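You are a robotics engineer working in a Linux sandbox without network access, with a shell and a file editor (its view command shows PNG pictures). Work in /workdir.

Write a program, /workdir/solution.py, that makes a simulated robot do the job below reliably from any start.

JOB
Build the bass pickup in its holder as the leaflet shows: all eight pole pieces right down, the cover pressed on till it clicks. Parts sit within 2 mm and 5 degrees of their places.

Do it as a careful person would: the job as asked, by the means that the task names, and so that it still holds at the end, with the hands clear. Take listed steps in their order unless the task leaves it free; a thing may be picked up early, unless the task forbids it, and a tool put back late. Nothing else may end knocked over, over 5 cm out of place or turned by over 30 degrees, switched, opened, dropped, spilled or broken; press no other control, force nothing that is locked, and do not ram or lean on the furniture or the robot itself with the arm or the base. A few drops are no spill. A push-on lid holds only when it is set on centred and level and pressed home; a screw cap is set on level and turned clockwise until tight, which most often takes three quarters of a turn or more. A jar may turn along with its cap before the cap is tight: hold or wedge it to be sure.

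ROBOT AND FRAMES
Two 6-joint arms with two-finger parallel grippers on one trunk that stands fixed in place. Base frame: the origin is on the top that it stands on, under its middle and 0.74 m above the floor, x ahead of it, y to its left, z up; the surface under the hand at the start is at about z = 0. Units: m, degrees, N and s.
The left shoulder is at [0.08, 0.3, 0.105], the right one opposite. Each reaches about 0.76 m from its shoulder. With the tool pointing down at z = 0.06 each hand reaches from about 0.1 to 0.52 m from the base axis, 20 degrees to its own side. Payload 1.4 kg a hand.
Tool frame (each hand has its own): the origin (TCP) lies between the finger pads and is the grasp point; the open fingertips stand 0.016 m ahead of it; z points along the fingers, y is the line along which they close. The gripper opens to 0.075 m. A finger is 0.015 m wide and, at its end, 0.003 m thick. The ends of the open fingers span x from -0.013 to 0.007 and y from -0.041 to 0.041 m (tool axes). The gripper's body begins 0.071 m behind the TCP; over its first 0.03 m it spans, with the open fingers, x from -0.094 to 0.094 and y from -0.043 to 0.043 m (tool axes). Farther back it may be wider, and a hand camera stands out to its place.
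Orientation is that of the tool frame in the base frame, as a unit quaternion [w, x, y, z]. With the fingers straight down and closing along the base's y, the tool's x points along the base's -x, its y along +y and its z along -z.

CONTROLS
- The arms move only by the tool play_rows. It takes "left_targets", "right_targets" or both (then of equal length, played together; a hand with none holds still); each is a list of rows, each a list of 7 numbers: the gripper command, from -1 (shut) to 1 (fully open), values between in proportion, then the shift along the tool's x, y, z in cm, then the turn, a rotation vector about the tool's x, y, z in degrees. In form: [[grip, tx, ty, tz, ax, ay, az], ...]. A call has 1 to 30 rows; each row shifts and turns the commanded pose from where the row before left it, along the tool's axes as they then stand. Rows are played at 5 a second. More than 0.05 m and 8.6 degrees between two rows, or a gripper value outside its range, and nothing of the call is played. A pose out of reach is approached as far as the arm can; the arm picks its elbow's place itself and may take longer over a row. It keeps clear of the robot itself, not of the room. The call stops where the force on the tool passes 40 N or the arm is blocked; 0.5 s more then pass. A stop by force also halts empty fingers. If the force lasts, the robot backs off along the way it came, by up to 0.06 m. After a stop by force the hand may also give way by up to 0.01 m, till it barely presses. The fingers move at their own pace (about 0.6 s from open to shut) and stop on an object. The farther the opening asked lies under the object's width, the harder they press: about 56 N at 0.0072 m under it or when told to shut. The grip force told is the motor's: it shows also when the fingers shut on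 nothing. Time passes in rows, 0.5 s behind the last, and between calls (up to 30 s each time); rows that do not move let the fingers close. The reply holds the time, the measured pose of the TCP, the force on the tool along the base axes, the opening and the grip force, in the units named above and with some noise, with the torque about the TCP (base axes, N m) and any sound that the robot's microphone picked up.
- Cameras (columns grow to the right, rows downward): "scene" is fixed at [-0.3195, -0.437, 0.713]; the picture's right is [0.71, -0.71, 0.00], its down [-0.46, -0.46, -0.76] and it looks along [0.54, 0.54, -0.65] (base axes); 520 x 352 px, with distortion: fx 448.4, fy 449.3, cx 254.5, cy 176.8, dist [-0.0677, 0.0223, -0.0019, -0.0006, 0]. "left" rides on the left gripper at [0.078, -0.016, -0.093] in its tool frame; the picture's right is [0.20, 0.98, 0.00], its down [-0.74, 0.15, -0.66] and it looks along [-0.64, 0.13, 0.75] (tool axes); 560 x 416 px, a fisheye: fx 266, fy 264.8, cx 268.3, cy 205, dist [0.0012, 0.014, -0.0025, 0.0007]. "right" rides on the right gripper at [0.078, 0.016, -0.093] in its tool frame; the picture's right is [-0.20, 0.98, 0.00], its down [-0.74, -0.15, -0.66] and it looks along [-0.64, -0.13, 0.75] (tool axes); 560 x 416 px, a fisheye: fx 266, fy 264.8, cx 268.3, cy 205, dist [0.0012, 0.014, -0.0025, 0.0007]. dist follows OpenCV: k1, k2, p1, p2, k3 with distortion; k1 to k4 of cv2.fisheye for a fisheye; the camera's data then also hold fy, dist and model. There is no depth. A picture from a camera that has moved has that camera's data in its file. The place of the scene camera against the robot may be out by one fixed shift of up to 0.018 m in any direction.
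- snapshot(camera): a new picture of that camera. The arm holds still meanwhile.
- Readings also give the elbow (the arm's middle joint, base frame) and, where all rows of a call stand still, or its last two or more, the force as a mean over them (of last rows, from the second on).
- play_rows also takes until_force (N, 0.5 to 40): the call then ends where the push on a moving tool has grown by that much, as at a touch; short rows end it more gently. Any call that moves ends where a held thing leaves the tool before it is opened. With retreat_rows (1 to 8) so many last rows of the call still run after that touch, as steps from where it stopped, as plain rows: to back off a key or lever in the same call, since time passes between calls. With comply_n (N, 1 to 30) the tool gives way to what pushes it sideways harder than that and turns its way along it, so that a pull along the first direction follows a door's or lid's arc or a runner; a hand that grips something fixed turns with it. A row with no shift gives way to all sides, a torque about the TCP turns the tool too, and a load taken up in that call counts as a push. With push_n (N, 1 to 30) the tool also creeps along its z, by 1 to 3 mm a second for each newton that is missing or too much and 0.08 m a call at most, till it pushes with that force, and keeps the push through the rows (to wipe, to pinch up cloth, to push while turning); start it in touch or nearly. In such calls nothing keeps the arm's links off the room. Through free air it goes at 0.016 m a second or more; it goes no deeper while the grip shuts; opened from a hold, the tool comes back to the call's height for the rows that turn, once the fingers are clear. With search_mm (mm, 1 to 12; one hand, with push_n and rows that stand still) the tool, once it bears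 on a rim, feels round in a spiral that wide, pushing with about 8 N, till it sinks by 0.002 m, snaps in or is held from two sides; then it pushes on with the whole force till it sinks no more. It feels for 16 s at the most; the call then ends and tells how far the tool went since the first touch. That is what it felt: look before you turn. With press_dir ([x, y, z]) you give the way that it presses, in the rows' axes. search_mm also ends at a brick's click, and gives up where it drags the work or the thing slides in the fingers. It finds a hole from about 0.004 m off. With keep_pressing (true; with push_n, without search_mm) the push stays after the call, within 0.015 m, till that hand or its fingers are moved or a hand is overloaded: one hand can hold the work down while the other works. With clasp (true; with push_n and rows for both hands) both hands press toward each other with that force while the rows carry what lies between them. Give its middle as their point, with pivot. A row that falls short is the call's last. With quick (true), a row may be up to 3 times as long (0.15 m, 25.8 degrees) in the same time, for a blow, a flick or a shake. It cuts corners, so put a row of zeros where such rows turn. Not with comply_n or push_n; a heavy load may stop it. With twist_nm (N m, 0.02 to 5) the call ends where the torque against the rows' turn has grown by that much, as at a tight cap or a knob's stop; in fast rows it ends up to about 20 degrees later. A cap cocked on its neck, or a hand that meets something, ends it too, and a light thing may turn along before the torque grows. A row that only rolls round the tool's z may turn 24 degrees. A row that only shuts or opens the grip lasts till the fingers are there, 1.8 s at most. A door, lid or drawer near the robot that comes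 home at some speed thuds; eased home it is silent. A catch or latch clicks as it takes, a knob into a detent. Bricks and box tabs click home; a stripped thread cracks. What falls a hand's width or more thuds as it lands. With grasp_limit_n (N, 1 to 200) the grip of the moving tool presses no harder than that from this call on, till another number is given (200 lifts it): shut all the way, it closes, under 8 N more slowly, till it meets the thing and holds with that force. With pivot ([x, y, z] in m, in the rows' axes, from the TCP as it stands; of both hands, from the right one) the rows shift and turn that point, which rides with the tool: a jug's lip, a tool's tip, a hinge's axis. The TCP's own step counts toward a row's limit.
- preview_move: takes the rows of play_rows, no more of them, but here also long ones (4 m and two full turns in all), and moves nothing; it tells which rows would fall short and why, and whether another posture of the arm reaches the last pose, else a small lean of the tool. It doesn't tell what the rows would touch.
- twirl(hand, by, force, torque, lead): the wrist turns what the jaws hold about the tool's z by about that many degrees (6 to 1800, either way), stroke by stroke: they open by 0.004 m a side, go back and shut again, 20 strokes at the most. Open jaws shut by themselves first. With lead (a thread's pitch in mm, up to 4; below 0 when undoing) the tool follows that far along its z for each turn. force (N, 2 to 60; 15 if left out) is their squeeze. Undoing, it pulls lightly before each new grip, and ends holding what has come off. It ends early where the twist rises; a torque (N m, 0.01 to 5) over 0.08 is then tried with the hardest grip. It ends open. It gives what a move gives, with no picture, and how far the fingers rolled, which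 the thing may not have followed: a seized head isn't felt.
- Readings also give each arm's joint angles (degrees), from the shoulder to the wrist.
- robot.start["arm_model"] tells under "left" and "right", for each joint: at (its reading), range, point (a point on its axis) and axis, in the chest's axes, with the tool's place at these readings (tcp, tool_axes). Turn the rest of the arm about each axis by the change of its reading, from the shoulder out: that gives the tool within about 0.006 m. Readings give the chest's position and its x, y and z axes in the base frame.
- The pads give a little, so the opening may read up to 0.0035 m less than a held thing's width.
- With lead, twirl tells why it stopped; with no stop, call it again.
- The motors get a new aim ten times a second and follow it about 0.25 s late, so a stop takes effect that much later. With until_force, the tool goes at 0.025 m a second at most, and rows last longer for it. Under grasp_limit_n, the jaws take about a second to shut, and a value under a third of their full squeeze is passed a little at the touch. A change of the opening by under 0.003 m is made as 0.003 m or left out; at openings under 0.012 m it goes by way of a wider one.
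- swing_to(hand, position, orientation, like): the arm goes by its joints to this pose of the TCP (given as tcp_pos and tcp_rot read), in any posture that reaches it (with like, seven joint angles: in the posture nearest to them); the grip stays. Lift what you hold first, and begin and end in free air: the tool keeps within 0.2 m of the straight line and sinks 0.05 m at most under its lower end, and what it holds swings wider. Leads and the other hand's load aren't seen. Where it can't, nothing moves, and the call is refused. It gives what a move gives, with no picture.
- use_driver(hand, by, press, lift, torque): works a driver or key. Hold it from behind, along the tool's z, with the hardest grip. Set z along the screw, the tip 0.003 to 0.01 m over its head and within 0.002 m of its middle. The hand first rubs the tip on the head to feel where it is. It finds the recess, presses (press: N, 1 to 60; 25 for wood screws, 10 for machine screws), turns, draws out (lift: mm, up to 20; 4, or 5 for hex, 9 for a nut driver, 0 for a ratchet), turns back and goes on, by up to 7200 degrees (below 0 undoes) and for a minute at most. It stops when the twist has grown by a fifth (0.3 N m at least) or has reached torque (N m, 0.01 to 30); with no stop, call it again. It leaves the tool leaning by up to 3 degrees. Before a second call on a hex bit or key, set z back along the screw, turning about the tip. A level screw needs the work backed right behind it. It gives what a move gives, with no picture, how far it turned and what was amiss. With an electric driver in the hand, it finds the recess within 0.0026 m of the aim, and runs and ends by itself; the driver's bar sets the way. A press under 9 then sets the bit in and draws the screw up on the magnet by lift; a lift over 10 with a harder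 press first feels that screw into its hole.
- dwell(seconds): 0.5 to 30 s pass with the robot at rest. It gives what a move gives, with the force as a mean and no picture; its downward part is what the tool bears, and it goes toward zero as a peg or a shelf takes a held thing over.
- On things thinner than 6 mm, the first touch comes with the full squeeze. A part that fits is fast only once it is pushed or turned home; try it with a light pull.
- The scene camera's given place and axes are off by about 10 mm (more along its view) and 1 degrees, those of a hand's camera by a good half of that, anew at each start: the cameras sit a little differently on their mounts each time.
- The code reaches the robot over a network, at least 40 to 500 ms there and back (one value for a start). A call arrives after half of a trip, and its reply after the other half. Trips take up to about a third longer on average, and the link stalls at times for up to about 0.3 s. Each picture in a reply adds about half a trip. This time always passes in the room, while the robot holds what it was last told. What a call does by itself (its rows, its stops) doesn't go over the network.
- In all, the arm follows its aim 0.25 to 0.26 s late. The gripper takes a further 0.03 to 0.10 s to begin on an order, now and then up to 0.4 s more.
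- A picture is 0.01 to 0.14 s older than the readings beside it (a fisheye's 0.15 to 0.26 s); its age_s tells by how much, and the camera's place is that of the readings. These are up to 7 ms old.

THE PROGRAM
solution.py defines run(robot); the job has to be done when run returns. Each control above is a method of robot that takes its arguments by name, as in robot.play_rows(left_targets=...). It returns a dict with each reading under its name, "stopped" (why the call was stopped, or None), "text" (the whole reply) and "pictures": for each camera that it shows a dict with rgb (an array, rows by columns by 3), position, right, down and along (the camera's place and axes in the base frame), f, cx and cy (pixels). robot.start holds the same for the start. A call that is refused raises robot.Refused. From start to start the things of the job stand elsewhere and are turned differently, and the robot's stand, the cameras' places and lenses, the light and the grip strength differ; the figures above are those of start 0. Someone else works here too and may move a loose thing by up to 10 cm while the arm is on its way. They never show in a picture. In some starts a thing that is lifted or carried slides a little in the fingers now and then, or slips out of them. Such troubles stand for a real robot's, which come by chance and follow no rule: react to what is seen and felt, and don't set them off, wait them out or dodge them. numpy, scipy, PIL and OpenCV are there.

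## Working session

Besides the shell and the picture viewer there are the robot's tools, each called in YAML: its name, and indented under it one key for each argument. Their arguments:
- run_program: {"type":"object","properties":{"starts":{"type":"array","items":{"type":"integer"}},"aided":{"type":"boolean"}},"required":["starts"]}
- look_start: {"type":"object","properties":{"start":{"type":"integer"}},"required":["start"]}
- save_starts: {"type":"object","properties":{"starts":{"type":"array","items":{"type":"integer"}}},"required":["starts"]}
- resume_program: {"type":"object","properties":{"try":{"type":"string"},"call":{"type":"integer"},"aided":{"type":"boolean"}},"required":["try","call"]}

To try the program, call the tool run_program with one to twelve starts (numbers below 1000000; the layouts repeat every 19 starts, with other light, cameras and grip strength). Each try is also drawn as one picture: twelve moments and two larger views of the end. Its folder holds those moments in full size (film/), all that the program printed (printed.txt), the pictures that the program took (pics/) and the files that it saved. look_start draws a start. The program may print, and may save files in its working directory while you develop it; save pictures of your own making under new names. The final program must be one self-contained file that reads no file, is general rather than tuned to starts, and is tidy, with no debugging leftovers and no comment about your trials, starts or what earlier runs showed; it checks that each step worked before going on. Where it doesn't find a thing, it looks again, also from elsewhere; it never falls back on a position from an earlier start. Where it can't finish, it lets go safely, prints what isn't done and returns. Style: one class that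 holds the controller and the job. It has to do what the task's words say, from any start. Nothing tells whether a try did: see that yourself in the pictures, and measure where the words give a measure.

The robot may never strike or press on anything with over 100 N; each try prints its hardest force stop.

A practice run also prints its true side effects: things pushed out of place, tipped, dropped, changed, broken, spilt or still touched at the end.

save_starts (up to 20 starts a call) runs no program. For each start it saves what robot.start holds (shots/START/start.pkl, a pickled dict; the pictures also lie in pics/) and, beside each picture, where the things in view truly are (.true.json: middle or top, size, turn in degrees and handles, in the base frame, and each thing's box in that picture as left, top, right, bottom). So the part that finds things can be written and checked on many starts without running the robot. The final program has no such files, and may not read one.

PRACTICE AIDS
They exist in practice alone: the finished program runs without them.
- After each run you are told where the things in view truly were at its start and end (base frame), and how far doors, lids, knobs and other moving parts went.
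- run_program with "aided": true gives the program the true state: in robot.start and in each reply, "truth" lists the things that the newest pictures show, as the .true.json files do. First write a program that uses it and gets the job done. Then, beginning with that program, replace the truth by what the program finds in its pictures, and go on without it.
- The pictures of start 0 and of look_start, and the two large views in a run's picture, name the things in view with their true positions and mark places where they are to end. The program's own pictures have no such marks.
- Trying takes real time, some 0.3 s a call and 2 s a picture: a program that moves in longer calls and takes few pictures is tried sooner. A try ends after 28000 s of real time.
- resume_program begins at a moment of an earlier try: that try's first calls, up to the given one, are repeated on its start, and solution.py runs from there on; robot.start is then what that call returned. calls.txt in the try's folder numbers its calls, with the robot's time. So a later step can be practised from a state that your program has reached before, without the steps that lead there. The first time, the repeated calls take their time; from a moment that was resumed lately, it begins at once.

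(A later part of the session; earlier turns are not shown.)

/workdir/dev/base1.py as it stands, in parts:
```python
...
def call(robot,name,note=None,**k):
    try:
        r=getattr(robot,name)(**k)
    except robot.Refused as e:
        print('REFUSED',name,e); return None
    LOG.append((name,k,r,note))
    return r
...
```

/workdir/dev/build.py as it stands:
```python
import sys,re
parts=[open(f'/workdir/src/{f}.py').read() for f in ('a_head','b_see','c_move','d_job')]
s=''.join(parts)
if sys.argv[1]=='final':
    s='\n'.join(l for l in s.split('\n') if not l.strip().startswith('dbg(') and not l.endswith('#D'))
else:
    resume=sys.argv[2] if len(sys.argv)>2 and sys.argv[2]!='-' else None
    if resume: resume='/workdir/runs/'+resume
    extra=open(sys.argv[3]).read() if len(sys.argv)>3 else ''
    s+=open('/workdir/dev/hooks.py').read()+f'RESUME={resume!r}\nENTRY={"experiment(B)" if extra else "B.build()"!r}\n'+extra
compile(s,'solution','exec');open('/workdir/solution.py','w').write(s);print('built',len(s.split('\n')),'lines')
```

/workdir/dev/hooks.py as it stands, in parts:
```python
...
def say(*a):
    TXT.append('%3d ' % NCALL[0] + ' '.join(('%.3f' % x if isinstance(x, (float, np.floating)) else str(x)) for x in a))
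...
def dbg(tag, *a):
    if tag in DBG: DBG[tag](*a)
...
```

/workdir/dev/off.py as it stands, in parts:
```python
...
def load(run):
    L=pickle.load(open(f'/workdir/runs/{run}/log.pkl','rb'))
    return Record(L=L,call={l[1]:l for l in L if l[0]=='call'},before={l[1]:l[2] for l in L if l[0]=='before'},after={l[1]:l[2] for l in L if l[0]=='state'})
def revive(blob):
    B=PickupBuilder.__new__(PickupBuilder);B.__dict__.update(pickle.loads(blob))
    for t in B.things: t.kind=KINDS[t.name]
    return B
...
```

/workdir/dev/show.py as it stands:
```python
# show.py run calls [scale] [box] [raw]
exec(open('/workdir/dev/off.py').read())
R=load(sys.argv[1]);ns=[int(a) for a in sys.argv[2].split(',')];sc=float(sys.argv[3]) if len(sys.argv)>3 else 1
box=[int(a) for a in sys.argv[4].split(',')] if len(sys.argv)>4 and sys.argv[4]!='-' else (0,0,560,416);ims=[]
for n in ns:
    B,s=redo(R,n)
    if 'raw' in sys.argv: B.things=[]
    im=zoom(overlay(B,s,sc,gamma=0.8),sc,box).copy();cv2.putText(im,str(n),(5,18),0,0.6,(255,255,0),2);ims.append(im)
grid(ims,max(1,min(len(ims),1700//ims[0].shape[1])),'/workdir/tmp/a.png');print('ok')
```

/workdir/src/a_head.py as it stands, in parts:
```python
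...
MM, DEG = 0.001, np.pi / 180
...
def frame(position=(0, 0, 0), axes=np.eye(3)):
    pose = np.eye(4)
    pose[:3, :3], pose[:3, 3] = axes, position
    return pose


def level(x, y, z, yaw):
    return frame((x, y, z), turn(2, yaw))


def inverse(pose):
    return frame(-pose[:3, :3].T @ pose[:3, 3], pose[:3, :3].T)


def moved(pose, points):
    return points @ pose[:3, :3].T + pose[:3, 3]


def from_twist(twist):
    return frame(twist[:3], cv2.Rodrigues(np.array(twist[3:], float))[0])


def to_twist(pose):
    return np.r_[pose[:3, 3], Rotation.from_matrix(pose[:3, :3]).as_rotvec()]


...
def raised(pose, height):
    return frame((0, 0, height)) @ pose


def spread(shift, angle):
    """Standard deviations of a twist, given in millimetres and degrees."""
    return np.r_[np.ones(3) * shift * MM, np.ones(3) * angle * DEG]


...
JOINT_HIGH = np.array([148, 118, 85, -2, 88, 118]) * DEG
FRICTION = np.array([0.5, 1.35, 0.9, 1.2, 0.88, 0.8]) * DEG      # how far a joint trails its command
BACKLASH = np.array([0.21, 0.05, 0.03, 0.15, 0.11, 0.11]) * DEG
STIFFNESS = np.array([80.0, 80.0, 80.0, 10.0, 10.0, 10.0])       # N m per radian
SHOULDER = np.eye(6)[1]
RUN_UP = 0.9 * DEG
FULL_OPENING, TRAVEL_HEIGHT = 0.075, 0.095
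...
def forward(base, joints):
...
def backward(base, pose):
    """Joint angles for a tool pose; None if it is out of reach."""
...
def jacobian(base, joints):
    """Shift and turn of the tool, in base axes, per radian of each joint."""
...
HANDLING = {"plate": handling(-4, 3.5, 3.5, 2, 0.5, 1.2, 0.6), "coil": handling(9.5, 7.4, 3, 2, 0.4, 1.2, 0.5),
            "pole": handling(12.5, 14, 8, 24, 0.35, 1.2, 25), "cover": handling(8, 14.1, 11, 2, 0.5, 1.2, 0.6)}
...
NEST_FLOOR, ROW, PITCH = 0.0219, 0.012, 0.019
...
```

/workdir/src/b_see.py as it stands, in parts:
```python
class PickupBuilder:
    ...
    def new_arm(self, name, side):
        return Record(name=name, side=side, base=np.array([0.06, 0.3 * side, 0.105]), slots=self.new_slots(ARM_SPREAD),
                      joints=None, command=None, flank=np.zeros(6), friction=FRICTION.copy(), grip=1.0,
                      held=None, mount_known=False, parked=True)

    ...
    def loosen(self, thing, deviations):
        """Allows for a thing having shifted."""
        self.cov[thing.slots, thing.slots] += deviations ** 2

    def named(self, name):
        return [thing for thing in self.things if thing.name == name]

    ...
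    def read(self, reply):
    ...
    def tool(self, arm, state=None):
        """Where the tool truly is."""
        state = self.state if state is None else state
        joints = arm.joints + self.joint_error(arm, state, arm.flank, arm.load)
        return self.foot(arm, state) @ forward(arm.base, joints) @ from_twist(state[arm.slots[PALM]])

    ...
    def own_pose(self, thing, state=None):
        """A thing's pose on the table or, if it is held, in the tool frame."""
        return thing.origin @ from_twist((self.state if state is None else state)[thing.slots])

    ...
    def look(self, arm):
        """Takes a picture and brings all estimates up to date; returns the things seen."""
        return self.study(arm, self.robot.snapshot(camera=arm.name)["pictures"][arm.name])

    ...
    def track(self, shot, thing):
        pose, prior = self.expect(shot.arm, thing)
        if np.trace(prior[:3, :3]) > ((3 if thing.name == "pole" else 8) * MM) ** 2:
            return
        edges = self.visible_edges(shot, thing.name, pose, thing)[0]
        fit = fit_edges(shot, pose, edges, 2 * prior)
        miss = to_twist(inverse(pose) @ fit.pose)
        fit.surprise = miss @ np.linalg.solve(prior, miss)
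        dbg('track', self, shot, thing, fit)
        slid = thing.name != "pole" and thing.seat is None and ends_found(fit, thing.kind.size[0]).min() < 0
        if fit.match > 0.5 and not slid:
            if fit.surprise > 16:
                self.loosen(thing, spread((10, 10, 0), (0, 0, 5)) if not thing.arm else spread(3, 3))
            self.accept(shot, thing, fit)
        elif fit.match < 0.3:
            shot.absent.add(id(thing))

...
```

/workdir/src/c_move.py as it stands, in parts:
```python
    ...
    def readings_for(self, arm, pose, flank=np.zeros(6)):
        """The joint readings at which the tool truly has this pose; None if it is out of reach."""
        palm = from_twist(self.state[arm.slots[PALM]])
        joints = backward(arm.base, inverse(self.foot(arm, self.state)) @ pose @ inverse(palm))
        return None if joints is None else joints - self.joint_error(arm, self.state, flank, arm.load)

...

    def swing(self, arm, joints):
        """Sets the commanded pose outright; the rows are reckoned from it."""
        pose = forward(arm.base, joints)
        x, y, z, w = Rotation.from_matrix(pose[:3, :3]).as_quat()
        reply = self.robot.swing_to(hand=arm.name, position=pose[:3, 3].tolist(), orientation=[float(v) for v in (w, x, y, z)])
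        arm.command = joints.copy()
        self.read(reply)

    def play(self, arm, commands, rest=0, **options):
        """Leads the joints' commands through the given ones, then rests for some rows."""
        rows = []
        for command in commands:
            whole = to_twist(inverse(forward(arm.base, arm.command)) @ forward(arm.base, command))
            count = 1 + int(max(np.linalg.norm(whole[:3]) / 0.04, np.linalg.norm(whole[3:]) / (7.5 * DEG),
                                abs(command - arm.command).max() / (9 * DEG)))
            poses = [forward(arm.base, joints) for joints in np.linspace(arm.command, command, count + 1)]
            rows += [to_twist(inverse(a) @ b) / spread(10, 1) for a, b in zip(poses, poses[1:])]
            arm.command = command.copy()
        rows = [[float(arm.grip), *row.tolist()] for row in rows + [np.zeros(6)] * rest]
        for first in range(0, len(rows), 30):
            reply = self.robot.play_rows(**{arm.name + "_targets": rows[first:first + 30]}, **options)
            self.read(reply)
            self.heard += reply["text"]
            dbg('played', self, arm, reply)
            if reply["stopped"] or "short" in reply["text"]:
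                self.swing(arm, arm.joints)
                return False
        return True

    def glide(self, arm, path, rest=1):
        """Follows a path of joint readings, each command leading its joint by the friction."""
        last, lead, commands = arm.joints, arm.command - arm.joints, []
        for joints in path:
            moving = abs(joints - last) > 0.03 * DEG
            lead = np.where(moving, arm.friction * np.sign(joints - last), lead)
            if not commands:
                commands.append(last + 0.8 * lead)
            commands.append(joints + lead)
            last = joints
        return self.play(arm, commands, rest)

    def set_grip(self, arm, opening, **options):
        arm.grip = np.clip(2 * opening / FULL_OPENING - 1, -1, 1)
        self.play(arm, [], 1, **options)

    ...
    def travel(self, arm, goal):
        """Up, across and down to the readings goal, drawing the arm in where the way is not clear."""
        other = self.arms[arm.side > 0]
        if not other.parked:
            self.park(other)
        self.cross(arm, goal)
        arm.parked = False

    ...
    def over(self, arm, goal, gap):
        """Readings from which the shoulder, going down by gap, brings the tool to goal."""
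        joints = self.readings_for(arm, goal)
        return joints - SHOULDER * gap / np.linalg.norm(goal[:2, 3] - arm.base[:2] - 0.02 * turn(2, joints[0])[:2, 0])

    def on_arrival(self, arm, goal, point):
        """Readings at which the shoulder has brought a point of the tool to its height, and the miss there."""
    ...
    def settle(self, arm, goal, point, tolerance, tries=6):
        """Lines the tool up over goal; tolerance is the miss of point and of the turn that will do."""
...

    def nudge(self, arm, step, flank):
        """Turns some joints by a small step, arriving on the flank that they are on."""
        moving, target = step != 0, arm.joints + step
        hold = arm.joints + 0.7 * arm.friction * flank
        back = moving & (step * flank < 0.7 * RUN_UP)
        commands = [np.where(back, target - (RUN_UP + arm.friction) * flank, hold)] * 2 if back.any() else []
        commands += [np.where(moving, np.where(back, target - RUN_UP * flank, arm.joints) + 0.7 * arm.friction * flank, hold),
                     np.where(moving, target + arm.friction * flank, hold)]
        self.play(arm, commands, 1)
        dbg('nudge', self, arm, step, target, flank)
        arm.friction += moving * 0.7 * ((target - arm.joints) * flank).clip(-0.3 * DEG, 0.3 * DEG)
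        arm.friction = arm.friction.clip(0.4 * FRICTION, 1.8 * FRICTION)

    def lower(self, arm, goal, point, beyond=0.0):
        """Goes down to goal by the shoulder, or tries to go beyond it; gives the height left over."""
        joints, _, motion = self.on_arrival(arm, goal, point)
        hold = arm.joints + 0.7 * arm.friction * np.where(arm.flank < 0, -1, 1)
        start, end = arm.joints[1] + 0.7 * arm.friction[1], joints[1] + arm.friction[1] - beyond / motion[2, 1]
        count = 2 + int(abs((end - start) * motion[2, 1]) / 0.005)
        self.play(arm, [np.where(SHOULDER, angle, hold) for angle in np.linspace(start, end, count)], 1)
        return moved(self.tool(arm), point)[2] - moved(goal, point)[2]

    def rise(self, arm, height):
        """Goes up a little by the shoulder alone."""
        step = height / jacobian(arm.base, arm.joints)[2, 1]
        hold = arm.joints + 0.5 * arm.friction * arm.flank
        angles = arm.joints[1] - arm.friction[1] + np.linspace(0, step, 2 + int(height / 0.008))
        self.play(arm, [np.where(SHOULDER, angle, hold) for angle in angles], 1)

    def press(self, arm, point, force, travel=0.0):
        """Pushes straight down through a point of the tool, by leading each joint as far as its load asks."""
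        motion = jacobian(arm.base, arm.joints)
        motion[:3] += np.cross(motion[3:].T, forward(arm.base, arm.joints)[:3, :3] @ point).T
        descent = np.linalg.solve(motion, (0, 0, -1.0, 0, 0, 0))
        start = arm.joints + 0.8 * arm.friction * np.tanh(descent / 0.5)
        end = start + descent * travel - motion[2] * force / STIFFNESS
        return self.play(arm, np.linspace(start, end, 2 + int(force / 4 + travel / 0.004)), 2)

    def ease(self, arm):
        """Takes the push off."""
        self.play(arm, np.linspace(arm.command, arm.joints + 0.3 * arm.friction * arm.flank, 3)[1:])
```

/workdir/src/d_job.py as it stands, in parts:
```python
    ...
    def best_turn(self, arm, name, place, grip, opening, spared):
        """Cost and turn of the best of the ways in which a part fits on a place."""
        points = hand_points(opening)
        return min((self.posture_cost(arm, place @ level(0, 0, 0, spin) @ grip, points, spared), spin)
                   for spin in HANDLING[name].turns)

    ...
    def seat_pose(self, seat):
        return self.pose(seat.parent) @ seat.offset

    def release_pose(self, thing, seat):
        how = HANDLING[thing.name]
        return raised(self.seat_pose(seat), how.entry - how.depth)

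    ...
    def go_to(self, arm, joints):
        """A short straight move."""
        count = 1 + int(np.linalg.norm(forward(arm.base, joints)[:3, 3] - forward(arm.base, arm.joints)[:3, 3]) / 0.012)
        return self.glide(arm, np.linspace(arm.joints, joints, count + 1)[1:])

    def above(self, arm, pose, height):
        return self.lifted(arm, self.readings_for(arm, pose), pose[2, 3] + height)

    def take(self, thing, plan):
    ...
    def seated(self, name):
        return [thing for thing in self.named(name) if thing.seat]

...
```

```bash
cd /workdir && python3 - <<'E'
import re
p='src/a_head.py';s=open(p).read()
s=s.replace("""FRICTION = np.array([0.5, 1.35, 0.9, 1.2, 0.88, 0.8]) * DEG      # how far a joint trails its command
""","""FRICTION = np.array([0.52, 1.25, 0.9, 1.28, 0.93, 0.8]) * DEG    # how far a joint trails its command
HOLD = np.array([0.3, 0.2, 0.2, 0.4, 0.4, 0.4]) * DEG            # a lead that takes up the play and moves nothing
""")
s=s.replace("RUN_UP = 0.9 * DEG","RUN_UP = 0.65 * DEG\nROW_UNITS = spread(10, 1)")
open(p,'w').write(s)
p='src/b_see.py';s=open(p).read()
s=s.replace("slid = thing.name != \"pole\" and thing.seat is None and ends_found","slid = thing.name != \"pole\" and not thing.seat and not thing.arm and ends_found")
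s=s.replace("joints=None, command=None,","joints=None, command=None, aim=None,")
open(p,'w').write(s)
p='src/c_move.py';s=open(p).read()
a=s.index("    def swing(");b=s.index("    def set_grip(")
s=s[:a]+'''    def swing(self, arm, joints):
        """Sets the commanded pose outright; the rows are reckoned from it."""
        pose = forward(arm.base, joints)
        position, rotation = pose[:3, 3].round(4), Rotation.from_matrix(pose[:3, :3]).as_quat().round(4)
        reply = self.robot.swing_to(hand=arm.name, position=position.tolist(), orientation=np.roll(rotation, 1).tolist())
        arm.command, arm.aim = joints.copy(), frame(position, Rotation.from_quat(rotation).as_matrix())
        self.read(reply)

    def play(self, arm, commands, rest=0, **options):
        """Leads the joints' commands through the given ones, then rests for some rows."""
        rows = []
        for command in commands:
            whole = to_twist(inverse(arm.aim) @ forward(arm.base, command))
            count = 1 + int(max(np.linalg.norm(whole[:3]) / 0.04, np.linalg.norm(whole[3:]) / (7.5 * DEG),
                                abs(command - arm.command).max() / (9 * DEG)))
            for joints in np.linspace(arm.command, command, count + 1)[1:]:
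                # The robot takes two decimals of a row; what is cut off goes into the next one.
                rows.append((to_twist(inverse(arm.aim) @ forward(arm.base, joints)) / ROW_UNITS).round(2))
                arm.aim = arm.aim @ from_twist(rows[-1] * ROW_UNITS)
            arm.command = command.copy()
        rows = [[float(arm.grip), *row.tolist()] for row in rows + [np.zeros(6)] * rest]
        for first in range(0, len(rows), 30):
            reply = self.robot.play_rows(**{arm.name + "_targets": rows[first:first + 30]}, **options)
            self.read(reply)
            self.heard += reply["text"]
            dbg('played', self, arm, reply)
            if reply["stopped"] or "short" in reply["text"] or "push_n" in options:
                self.swing(arm, arm.joints)
                return False
        return True

    def land(self, arm, commands, target, flank):
        """Plays commands, lets the joints come to rest, and then takes the strain off them."""
        return self.play(arm, [*commands, commands[-1], commands[-1], target + HOLD * flank])

    def glide(self, arm, path):
        """Follows a path of joint readings and slows down at its end; each command leads its joint by the friction."""
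        path = np.array([arm.joints, *path])
        way = np.r_[0, np.cumsum(abs(np.diff(path, axis=0)).max(1) + 1e-9)]
        slow = way[-1] - np.array([4.5, 2.2, 0.9, 0.3, 0]) * DEG
        marks = np.r_[way[1:][way[1:] < slow[0] - DEG], slow[slow > 0]]
        last, lead, commands = arm.joints, arm.command - arm.joints, []
        for joints in np.array([np.interp(marks, way, angles) for angles in path.T]).T:
            lead = np.where(abs(joints - last) > 0.02 * DEG, arm.friction * np.sign(joints - last), lead)
            if not commands:
                commands.append(last + 0.8 * lead)
            commands.append(joints + lead)
            last = joints
        return self.land(arm, commands, last, np.sign(lead))

'''+s[b:]
a=s.index("    def nudge(");b=s.index("    def press(")
s=s[:a]+'''    def nudge(self, arm, step, flank):
        """Turns some joints by a small step, arriving on the flank that they are on."""
        moving, target = step != 0, arm.joints + step
        hold = arm.joints + HOLD * flank
        back = moving & (step * flank < 0.7 * RUN_UP)
        commands = [np.where(back, target - (RUN_UP + arm.friction) * flank, hold)] * 2 if back.any() else []
        commands += [np.where(moving, np.where(back, target - RUN_UP * flank, arm.joints) + 0.5 * arm.friction * flank, hold),
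                     np.where(moving, target + arm.friction * flank, hold)]
        self.land(arm, commands, target, flank)
        dbg('nudge', self, arm, step, target, flank)
        arm.friction += moving * 0.4 * ((target - arm.joints) * flank).clip(-0.3 * DEG, 0.3 * DEG)
        arm.friction = arm.friction.clip(0.6 * FRICTION, 1.5 * FRICTION)

    def lower(self, arm, goal, point, beyond=0.0):
        """Goes down to goal by the shoulder, or tries to go beyond it; gives the height left over."""
        joints, _, motion = self.on_arrival(arm, goal, point)
        hold = arm.joints + HOLD * np.where(arm.flank < 0, -1, 1)
        start, end = arm.joints[1] + 0.7 * arm.friction[1], joints[1] + arm.friction[1] - beyond / motion[2, 1]
        count = 2 + int(abs((end - start) * motion[2, 1]) / 0.004)
        angles = [*np.linspace(start, end, count), end, end] + [joints[1] + HOLD[1]] * (beyond == 0)
        self.play(arm, [np.where(SHOULDER, angle, hold) for angle in angles])
        return moved(self.tool(arm), point)[2] - moved(goal, point)[2]

    def rise(self, arm, height):
        """Goes up a little by the shoulder alone."""
        step = height / jacobian(arm.base, arm.joints)[2, 1]
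        hold = arm.joints + HOLD * np.where(arm.flank < 0, -1, 1)
        angles = [*(arm.joints[1] - arm.friction[1] + np.linspace(0, step, 2 + int(height / 0.008)))]
        angles += [angles[-1], angles[-1], arm.joints[1] + step + HOLD[1]]
        self.play(arm, [np.where(SHOULDER, angle, hold) for angle in angles])

'''+s[b:]
s=s.replace("arm.joints + 0.3 * arm.friction * arm.flank, 3)","arm.joints + HOLD * arm.flank, 3)")
open(p,'w').write(s)
E
cat > tmp/x1.py <<'E'
def experiment(B):
    for arm in B.arms:
        B.swing(arm, arm.joints); arm.friction = FRICTION.copy()
    coil = B.seated("coil")[0]
    seat = Record(parent=coil, offset=frame((0.5 * PITCH, 0, 0)), spared=[coil])
    plans = [(B.plan(t, seat), t) for t in B.named("pole")]
    plan, thing = min(((p, t) for p, t in plans if p), key=lambda pair: pair[0].cost)
    say('pole', B.pose(thing)[:3, 3], plan.arm.name, plan.lean / DEG)
    assert B.take(thing, plan)
    arm, how = plan.arm, HANDLING["pole"]
    spin = B.best_turn(arm, "pole", B.release_pose(thing, seat), inverse(B.own_pose(thing)), 0.0135, seat.spared)[1]
    def goal(off=(0, 0)): return frame((off[0] * MM, off[1] * MM, how.entry)) @ B.seat_pose(seat) @ level(0, 0, 0, spin) @ inverse(B.own_pose(thing))
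    def foot(): return B.own_pose(thing)[:3, 3]
    def where(tag): say(tag, (moved(B.tool(arm), foot()) - moved(goal(), foot())) * 1000, 'force', arm.force)
    B.travel(arm, B.above(arm, goal(), 0.025))
    B.loosen(thing, spread((0.5, 0.1, 0.5), (0.1, 0.5, 0.1)))
    B.look(arm)
    B.go_to(arm, B.over(arm, goal(), 0.005)); where('hover')
    B.look(arm)
    dbg('checkpoint', B)
    for off in [(0, 0), (0.7, 0), (0, 1.2), (-1.8, 0), (1.8, -1.8)]:
        say('--- offset', off)
        B.settle(arm, goal(off), foot(), spread(0.4, (1.5, 1.5, 25)))
        B.look(arm); where('before')
        left = B.lower(arm, goal(off), foot(), 0.003); where('touch')
        if left > -0.002:
            B.press(arm, foot(), 8); where('pressed 8')
            if (moved(B.tool(arm), foot()) - moved(goal(), foot()))[2] > -0.002:
                B.look(arm); where('seen')
                B.play(arm, [], 2, push_n=8, search_mm=3, press_dir=(B.tool(arm)[:3, :3].T @ (0, 0, -1)).round(3).tolist()); where('searched')
        B.look(arm); where('seen')
        B.ease(arm)
        B.go_to(arm, B.readings_for(arm, raised(B.tool(arm), moved(goal(), foot())[2] + 0.012 - moved(B.tool(arm), foot())[2]))); where('up')
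        B.go_to(arm, B.over(arm, goal(), 0.005)); where('hover')
E
python3 dev/build.py dev 011_start1/cp_69.pkl tmp/x1.py
```

```text
built 1380 lines
```

resume_program:
  try: "011_start1"
  call: 69
  aided: true

```text
start 1: the program ran to its end; ended at 262 s after 63 calls; force stops 0; side effects: wk pole0 is still touched; picture: runs/013_start1/film.png
truly, at the start (base frame, m): pickup baseplate middle [0.191, 0.207, 0.023], turned -102.0 degrees; pickup coil middle [0.397, 0.042, 0.007], turned -100.0 degrees; pickup coil middle [0.392, 0.258, 0.007], turned -175.0 degrees; pole piece middle [0.245, -0.145, 0.015], turned -79.0 degrees; pole piece middle [0.387, -0.259, 0.011], turned 53.0 degrees; pole piece middle [0.274, -0.065, 0.015], turned -79.0 degrees; pole piece middle [0.281, -0.101, 0.015], turned -79.0 degrees; pole piece middle [0.288, -0.136, 0.015], turned -79.0 degrees; pole piece middle [0.275, -0.252, 0.011], turned -150.0 degrees; pickup cover middle [0.415, -0.157, 0.009], turned -92.0 degrees; leaflet middle [0.605, 0.152, 0.133], turned -92.0 degrees; pole block middle [0.263, -0.123, 0.006], turned -79.0 degrees; plate rest middle [0.191, 0.207, 0.009], turned -102.0 degrees
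truly, at the end (base frame, m): pickup baseplate middle [0.312, 0.075, 0.027], turned -90.0 degrees; pickup coil middle [0.397, 0.042, 0.007], turned -100.0 degrees; pickup coil middle [0.299, 0.075, 0.032], turned 90.0 degrees; pole piece middle [0.3, 0.066, 0.052], turned -99.0 degrees; pole piece middle [0.245, -0.145, 0.015], turned -79.0 degrees; pole piece middle [0.387, -0.259, 0.011], turned 53.0 degrees; pole piece middle [0.274, -0.065, 0.015], turned -79.0 degrees; pole piece middle [0.281, -0.101, 0.015], turned -79.0 degrees; pole piece middle [0.288, -0.136, 0.015], turned -79.0 degrees; pole piece middle [0.275, -0.252, 0.011], turned -150.0 degrees; pickup cover middle [0.415, -0.157, 0.009], turned -92.0 degrees; plate rest middle [0.191, 0.207, 0.009], turned -102.0 degrees; pole block middle [0.263, -0.123, 0.006], turned -79.0 degrees; leaflet middle [0.605, 0.152, 0.133], turned -92.0 degrees
```

```bash
cd /workdir; cat runs/013_start1/log.txt | cut -c1-330
```

```text
 71 pole [0.22 0.08 0.  ] left 5.000
 73    look left +pla:0.50/0 +coi:1.00/0 pol:0.45/4 +pla:0.52/0 
 74      settle 0 [ 0.63 -0.91 -0.   -0.35 -0.28 -0.06]
 75        nudge [ 0.    0.    0.   -0.25  0.    0.  ] err [ 0.09 -0.   -0.   -0.34  0.1  -0.1 ]
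 75      settle 1 [ 1.05 -1.18 -0.   -0.49 -0.26 -0.08]
 76        nudge [ 0.    0.    0.   -0.34  0.   -0.23] err [ 0.01  0.01  0.02 -0.17 -0.01 -0.03]
 76      settle 2 [ 0.5  -0.66 -0.   -0.34 -0.15  0.11]
 77 lowered, left -0.916
 78 opening 0.008
 78 in hand [ 1.36  0.27  0.94 -0.05 -0.63  0.  ]
 81    look left +pla:0.91/2 +coi:1.00/1 
 82 hover [-0.97 -1.18  3.28] force [ 0.   0.4 -1.4]
 83    look left +pla:0.89/1 +coi:0.98/1 
 83 CHECKPOINT
 83 --- offset (0, 0)
 83      settle 0 [ 1.36  0.74 -0.    0.16 -0.34  0.13]
 84        nudge [ 0.    0.    0.    0.    0.   -1.93] err [ 0.15 -0.05 -0.1  -0.02  0.04 -0.07]
 84      settle 1 [ 0.49  0.54 -0.    0.01 -0.19  2.28]
 85        nudge [ 0.    0.    0.    0.    0.   -0.94] err [ 0.03  0.01  0.01 -0.02 -0.02 -0.05]
 85      settle 2 [ 0.02 -0.06 -0.   -0.05 -0.16  3.26]
 86    look left +pla:0.84/1 +coi:1.00/1 
 86 before [0.55 0.16 3.57] force [ 0.   0.6 -1. ]
 87 touch [-0.34  0.4  -1.24] force [-2.1  2.4  2.1]
 88 pressed 8 [ -0.99  -0.19 -11.71] force [1.1 0.5 5.7]
 89    look left hol:0.99/18 blo:1.00/16 +pla:0.81/11 +coi:0.95/15 
 89 seen [ -0.63   0.66 -11.58] force [1.1 0.5 5.7]
 91 up [-0.58  3.3   6.95] force [-0.3 -0.5 -2.9]
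 92 hover [ 0.6  -0.58  2.74] force [ 3.1 -1.5  0.4]
 92 --- offset (0.7, 0)
 92      settle 0 [ 0.46  0.15 -0.   -0.06 -0.1   0.16]
 93        nudge [ 0.    0.    0.    0.    0.   -0.56] err [ 0.01 -0.01 -0.    0.01 -0.01  0.16]
 93      settle 1 [ 0.24 -0.01 -0.   -0.06 -0.08  0.53]
 94    look left +pla:0.87/2 +coi:1.00/1 
 94 before [-0.05 -0.62  2.71] force [ 1.7  0.8 -1.2]
 95 touch [-0.39 -0.19 -1.48] force [-1.2  1.3  2.1]
 96 pressed 8 [ -0.4    0.03 -11.54] force [ 1.5 -0.8  5.1]
 97    look left +pla:0.83/0 +coi:0.95/4 
 97 seen [ -0.72   0.36 -11.67] force [ 1.5 -0.8  5.1]
 99 up [-1.25  2.09  7.29] force [-0.3 -0.2 -2.2]
100 hover [-0.18  0.13  2.33] force [ 3.5 -3.1  1.1]
100 --- offset (0, 1.2)
100      settle 0 [ 0.49  0.71 -0.   -0.15 -0.15 -0.02]
101        nudge [ 0.    0.    0.    0.    0.   -1.09] err [ 0.1  -0.02  0.02  0.   -0.   -0.11]
101      settle 1 [ 0.25  0.41 -0.   -0.24 -0.07  1.29]
102        nudge [ 0.    0.    0.    0.    0.   -0.61] err [ 0.03 -0.    0.   -0.    0.01 -0.09]
102      settle 2 [-0.04  0.14 -0.   -0.27 -0.05  1.99]
103    look left +pla:0.86/0 +coi:0.98/2 
103 before [-0.07  0.93  2.28] force [ 1.5  0.2 -0.6]
104 touch [-0.46  0.25 -1.07] force [-0.1  0.6  2.7]
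105 pressed 8 [ -0.11   0.57 -11.7 ] force [ 0.7 -1.   7.1]
106    look left +pla:0.81/1 +coi:0.96/2 
106 seen [ -0.56   0.81 -11.74] force [ 0.7 -1.   7.1]
108 up [-1.28  2.17  6.07] force [-0.2 -0.6 -2.2]
109 hover [ 0.15 -1.16  2.25] force [ 2.2 -2.6 -0.1]
109 --- offset (-1.8, 0)
109      settle 0 [-1.66  0.81 -0.   -0.04 -0.   -0.13]
110        nudge [0.   0.   0.   0.36 0.   0.79] err [ 0.13 -0.06 -0.03  0.16  0.09  0.11]
110      settle 1 [-0.41  0.92 -0.   -0.18 -0.13 -0.9 ]
111        nudge [ 0.    0.    0.    0.19  0.   -0.45] err [ 0.02  0.    0.01  0.08 -0.01  0.25]
111      settle 2 [-0.04  0.33 -0.   -0.28 -0.23 -0.75]
112    look left +pla:0.87/1 +coi:1.00/1 
112 before [-1.34 -0.07  2.33] force [ 1.1 -0.4  0.3]
113 touch [-1.18  0.2  -0.88] force [-0.9  2.3  2.9]
114 pressed 8 [  0.29   1.23 -11.46] force [ 0.9 -0.6  6.3]
115    look left hol:0.97/18 blo:1.00/18 +pla:0.83/16 +coi:0.93/3 
115 seen [ -0.67   0.73 -11.67] force [ 0.9 -0.6  6.3]
117 up [-1.84  1.73  7.23] force [ 0.3 -0.1 -1.8]
118 hover [ 0.   -0.2   2.48] force [ 2.9 -4.4  1.9]
118 --- offset (1.8, -1.8)
118      settle 0 [ 2.12 -1.98 -0.   -0.18  0.01 -0.1 ]
119        nudge [ 0.    0.    0.   -0.6   0.   -0.13] err [ 0.04 -0.05 -0.01 -0.16 -0.02 -0.03]
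119      settle 1 [ 0.37 -0.77 -0.    0.13  0.36 -0.03]
120        nudge [ 0.    0.    0.   -0.17  0.    0.37] err [ 0.02 -0.03 -0.02 -0.2  -0.01  0.27]
120      settle 2 [ 0.34 -0.92 -0.    0.1   0.34 -0.11]
121        nudge [ 0.    0.    0.   -0.18  0.    0.53] err [-0.01  0.04  0.03  0.23  0.01 -0.07]
121      settle 3 [-0.71  0.99 -0.    0.5   0.65 -0.73]
122        nudge [ 0.    0.    0.    0.25  0.   -0.25] err [ 0.03  0.02  0.05  0.1   0.03 -0.06]
122      settle 4 [-0.1   0.   -0.    0.36  0.48 -0.58]
123    look left +pla:0.90/1 +coi:1.00/0 
123 before [ 2.15 -1.8   2.22] force [ 0.6 -1.3  0.5]
124 touch [ 2.25 -1.62 -0.06] force [-3.4  0.2  4.4]
125 pressed 8 [ 2.08 -1.6  -0.56] force [-0.3 -1.1 11.8]
126    look left +pla:0.82/1 +coi:1.00/0 
126 seen [ 1.93 -1.42 -0.12] force [-0.3 -1.1 11.8]
127    >> the left tool went since the first touch: [0.0, -0.0001, 0.0]
128 searched [ 3.06 -1.71  0.58] force [ 0.  -0.5  2.4]
129    look left hol:0.98/12 +pla:0.88/1 +coi:1.00/2 
129 seen [ 2.02 -1.27  0.01] force [ 0.  -0.5  2.4]
131 up [ 1.05 -1.23  8.65] force [-2.   0.9 -2.9]
132 hover [0.8  0.05 2.07] force [ 2.6 -4.1  0.4]
132 real 241.234 cpu 9.560 pics 14
```

```bash
cd /workdir && python3 dev/show.py 013_start1 83,86,89,126 3.2 200,170,330,330 raw && cp tmp/a.png tmp/b.png && python3 dev/show.py 013_start1 83,86,89,126 3.2 200,170,330,330 && python3 -c "
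import cv2,numpy as np
cv2.imwrite('tmp/a.png',np.vstack([cv2.imread('tmp/b.png'),cv2.imread('tmp/a.png')]))"; sed -n 125,131p runs/013_start1/calls.txt
```

```text
ok
ok
125 235.8 s play_rows
126 236.2 s snapshot
127 253.7 s play_rows
128 254.7 s swing_to
129 255.0 s snapshot
130 256.8 s play_rows
131 259.2 s play_rows
```

View /workdir/tmp/a.png

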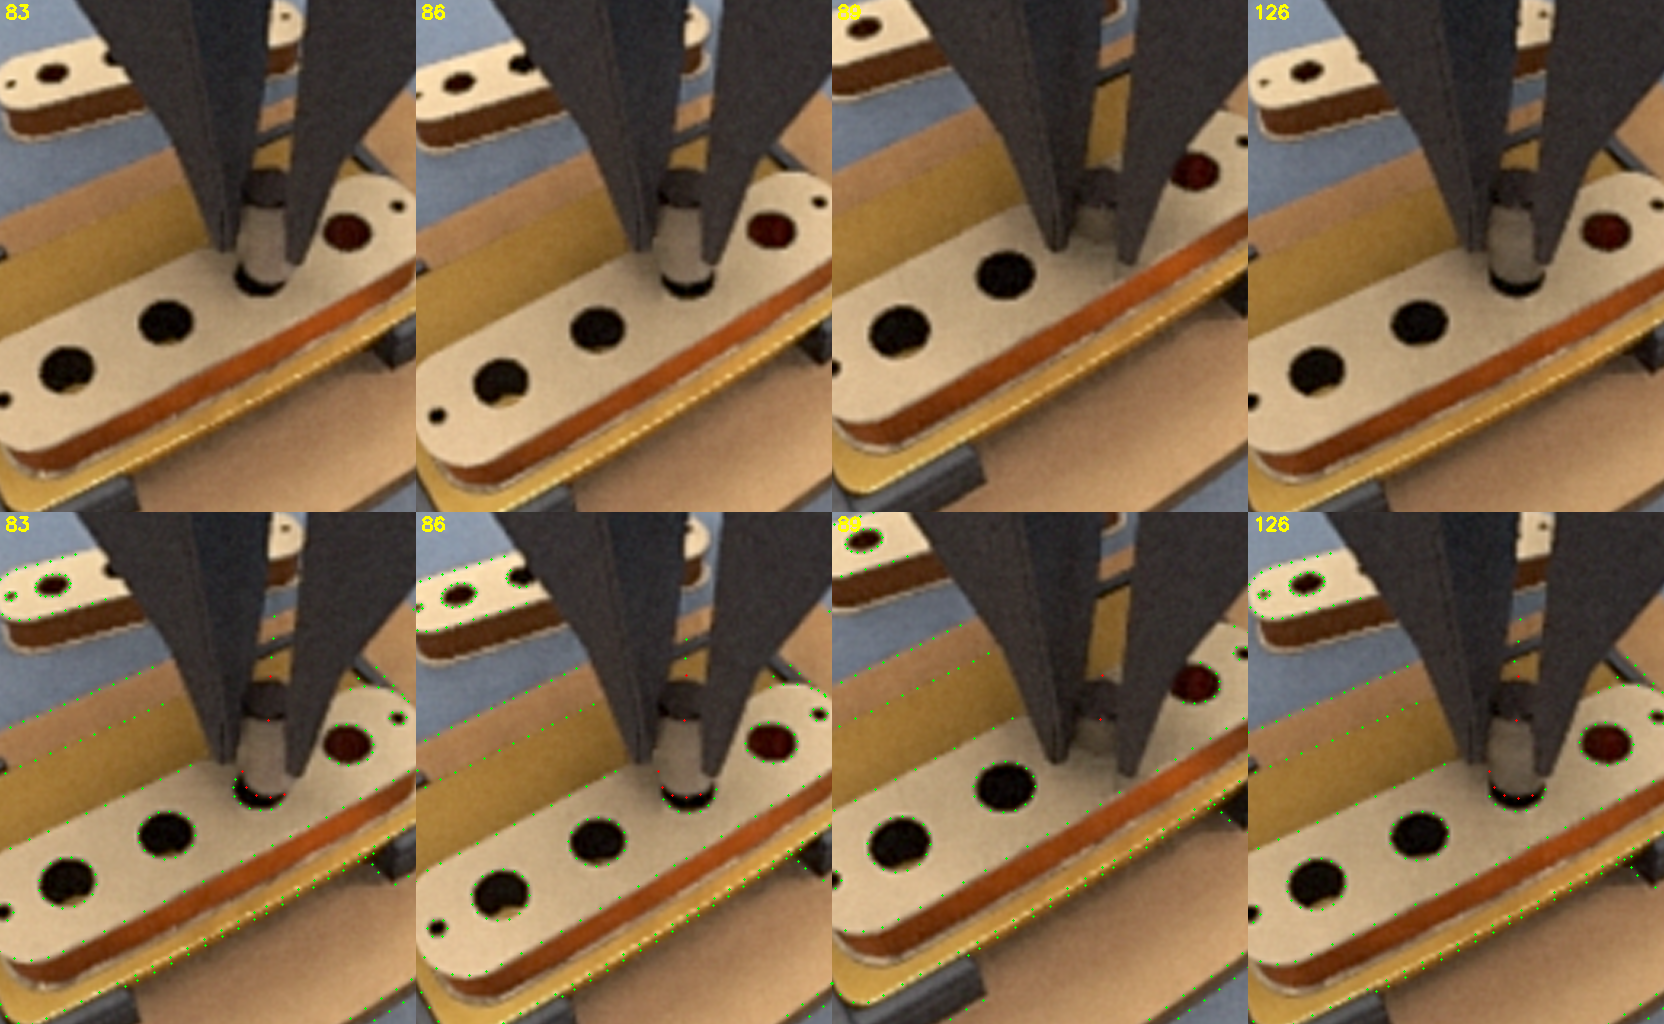

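```bash
cd /workdir && cat > dev/land.py <<'E'
exec(open('/workdir/dev/off.py').read())
R=load(sys.argv[1]);lo,hi=int(sys.argv[2]),int(sys.argv[3])
B=revive(R.before[min(R.before)]);aims={}
for n in sorted(R.call):
    _,_,name,k,r=R.call[n]
    if name=='snapshot': continue
    if name=='swing_to':
        arm=B.arms[k['hand']=='right'];w,x,y,z=k['orientation'];aims[arm.name]=frame(k['position'],Rotation.from_quat([x,y,z,w]).as_matrix());B.read(r);continue
    if name!='play_rows': continue
    arm=B.arms['right_targets' in k]
    if arm.name not in aims: aims[arm.name]=revive(R.before[min(R.before)]).arms['right_targets' in k].aim
    T=aims[arm.name];cs=[backward(arm.base,T)];q0=arm.joints.copy()
    for row in k[arm.name+'_targets']: T=T@from_twist(np.array(row[1:])*spread(10,1));cs.append(backward(arm.base,T))
    aims[arm.name]=T;B.read(r)
    if lo<=n<=hi and len(cs)>3: print(n,'rows',len(cs)-1,'moved',((arm.joints-q0)/DEG).round(1),'c-q',(cs[-2]-arm.joints)/DEG,'t',r['time_s'])
E
python3 dev/land.py 013_start1 70 132
```

```text
72 rows 16 moved [-8.5 -7.6  8.9  1.4  3.4 38.2] c-q [-0.36  1.17  0.92 -1.24  0.89  0.62] t 136.7
74 rows 10 moved [-0.1 -0.5  7.1 -9.4 -0.1 -0.4] c-q [-0.07 -1.41  1.09 -1.56  0.38 -0.77] t 140.5
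75 rows 7 moved [-0.1  0.  -0.   0.1  0.1  0.1] c-q [-0.21 -0.2   0.2  -1.63  0.29 -0.5 ] t 142.8
76 rows 7 moved [-0.  -0.   0.  -0.2 -0.  -0.2] c-q [-0.29 -0.2   0.2  -1.58  0.4  -0.83] t 145.0
77 rows 8 moved [-0.   3.4  0.   0.1 -0.   0. ] c-q [-0.3   0.98  0.2  -0.47  0.4  -0.4 ] t 147.4
79 rows 6 moved [ 0.  -3.1  0.  -0.1 -0.   0. ] c-q [-0.34 -1.59  0.18 -0.32  0.43 -0.42] t 151.0
80 rows 14 moved [ 10.2  13.5 -26.5  16.8   0.4   5.4] c-q [ 0.47  1.22  0.02 -1.13  0.86  0.63] t 154.7
82 rows 9 moved [-0.2 -0.1  3.6 -4.9 -0.   0. ] c-q [-0.31 -1.55  0.95 -1.52  1.    0.16] t 158.1
84 rows 7 moved [-0.1 -0.   0.  -0.   0.  -2. ] c-q [-0.15 -0.24  0.3  -0.43  0.36  0.88] t 161.2
85 rows 7 moved [-0. -0.  0.  0. -0. -1.] c-q [-0.27 -0.18  0.18 -0.41  0.41  0.89] t 163.4
87 rows 6 moved [-0.1  0.9  0.   0.   0.  -0. ] c-q [-0.21  1.46  0.22 -0.39  0.35  0.39] t 166.2
88 rows 6 moved [-0.   1.4  0.7 -1.1 -0.1  0. ] c-q [ 0.05  1.29  1.37 -1.11 -0.17  0.04] t 168.2
91 rows 9 moved [ 0.3 -0.6 -3.5  4.9  0.1 -0.4] c-q [ 0.29 -1.54 -1.64  1.77  0.92 -0.55] t 173.1
92 rows 8 moved [-0.3 -1.5  2.9 -4.   0.4  3.3] c-q [-0.43 -1.79  1.11 -1.48  0.86  0.91] t 175.5
93 rows 7 moved [-0.   0.  -0.  -0.  -0.  -0.4] c-q [-0.28 -0.22  0.2  -0.38  0.4   0.7 ] t 177.7
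95 rows 5 moved [-0.1  0.9  0.   0.   0.1  0. ] c-q [-0.23  1.38  0.26 -0.42  0.28  0.37] t 180.4
96 rows 6 moved [ 0.   1.3  0.7 -1.1 -0.1 -0. ] c-q [-0.03  1.43  1.29 -1.09 -0.18  0.05] t 182.4
99 rows 9 moved [ 0.3 -0.6 -3.7  5.   0.2 -0.2] c-q [ 0.29 -1.59 -1.49  1.68  0.82 -0.71] t 187.2
100 rows 8 moved [-0.2 -1.6  3.1 -3.9 -0.2  0.8] c-q [-0.43 -1.76  0.97 -1.54 -0.81  0.7 ] t 189.6
101 rows 7 moved [-0.1  0.   0.  -0.   0.  -1.2] c-q [-0.21 -0.22  0.17 -0.39 -0.39  0.91] t 191.9
102 rows 7 moved [-0.   0.   0.   0.  -0.  -0.7] c-q [-0.27 -0.21  0.2  -0.4  -0.39  0.92] t 194.1
104 rows 5 moved [-0.1  0.6  0.1 -0.1 -0.1 -0. ] c-q [-0.21  1.48  0.26 -0.29 -0.36  0.44] t 196.8
105 rows 6 moved [ 0.1  1.5  0.6 -1.1  0.  -0. ] c-q [-0.1   1.22  1.42 -1.1  -0.29  0.05] t 198.8
108 rows 9 moved [ 0.3 -0.5 -3.5  4.8  0.2 -0.4] c-q [ 0.39 -1.67 -1.64  1.9   0.85 -0.59] t 203.5
109 rows 8 moved [-0.2 -1.6  2.8 -3.9  0.2  2.5] c-q [-0.34 -1.84  1.06 -1.4   0.78  0.6 ] t 205.9
110 rows 7 moved [-0.1  0.1 -0.   0.2  0.1  0.9] c-q [-0.16 -0.27  0.24 -1.31  0.31  0.76] t 208.2
111 rows 7 moved [-0.  -0.   0.   0.1 -0.  -0.2] c-q [-0.28 -0.2   0.18 -1.32  0.41  0.58] t 210.4
113 rows 5 moved [-0.   0.6  0.1 -0.1  0.1 -0.1] c-q [-0.24  1.54  0.22 -0.32  0.24  0.47] t 213.0
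114 rows 6 moved [ 0.2  1.2  1.  -1.5  0.  -0. ] c-q [-0.17  1.53  1.05 -0.64 -0.32  0.07] t 215.1
117 rows 9 moved [ 0.3 -0.4 -3.8  5.1  0.2 -0.1] c-q [ 0.36 -1.7  -1.35  1.47  0.83 -0.69] t 219.8
118 rows 8 moved [ 0.  -1.5  3.  -3.8 -0.4 -0.8] c-q [ 0.1  -1.71  0.94 -1.37 -0.97 -0.81] t 222.2
119 rows 7 moved [ 0.   0.1 -0.  -0.4  0.  -0.1] c-q [ 0.26 -0.25  0.19 -1.51 -0.42 -0.76] t 224.4
120 rows 7 moved [ 0.   0.  -0.   0.   0.   0.1] c-q [ 0.27 -0.23  0.22 -1.64 -0.41 -0.47] t 226.7
121 rows 7 moved [-0.  -0.   0.  -0.4 -0.   0.6] c-q [ 0.32 -0.16  0.18 -1.28 -0.4  -0.71] t 228.9
122 rows 7 moved [ 0.  -0.   0.   0.2 -0.  -0.2] c-q [ 0.27 -0.18  0.16 -1.33 -0.36 -0.73] t 231.1
124 rows 5 moved [ 0.   0.5 -0.  -0.   0.  -0. ] c-q [ 0.28  1.66  0.25 -0.37 -0.43 -0.34] t 233.8
125 rows 6 moved [-0.1  0.1  0.  -0.   0.1  0.1] c-q [ 0.12  2.61  2.   -1.87 -0.36 -0.04] t 235.8
131 rows 8 moved [-0.2 -0.  -2.1  2.7  0.1 -0.1] c-q [ 0.19 -1.66 -1.02  1.33 -0.11  0.07] t 259.2
132 rows 7 moved [ 0.2 -0.4  2.1 -2.2 -0.3 -0.7] c-q [ 0.35 -1.69  0.81 -1.21 -0.86 -0.64] t 261.5
```

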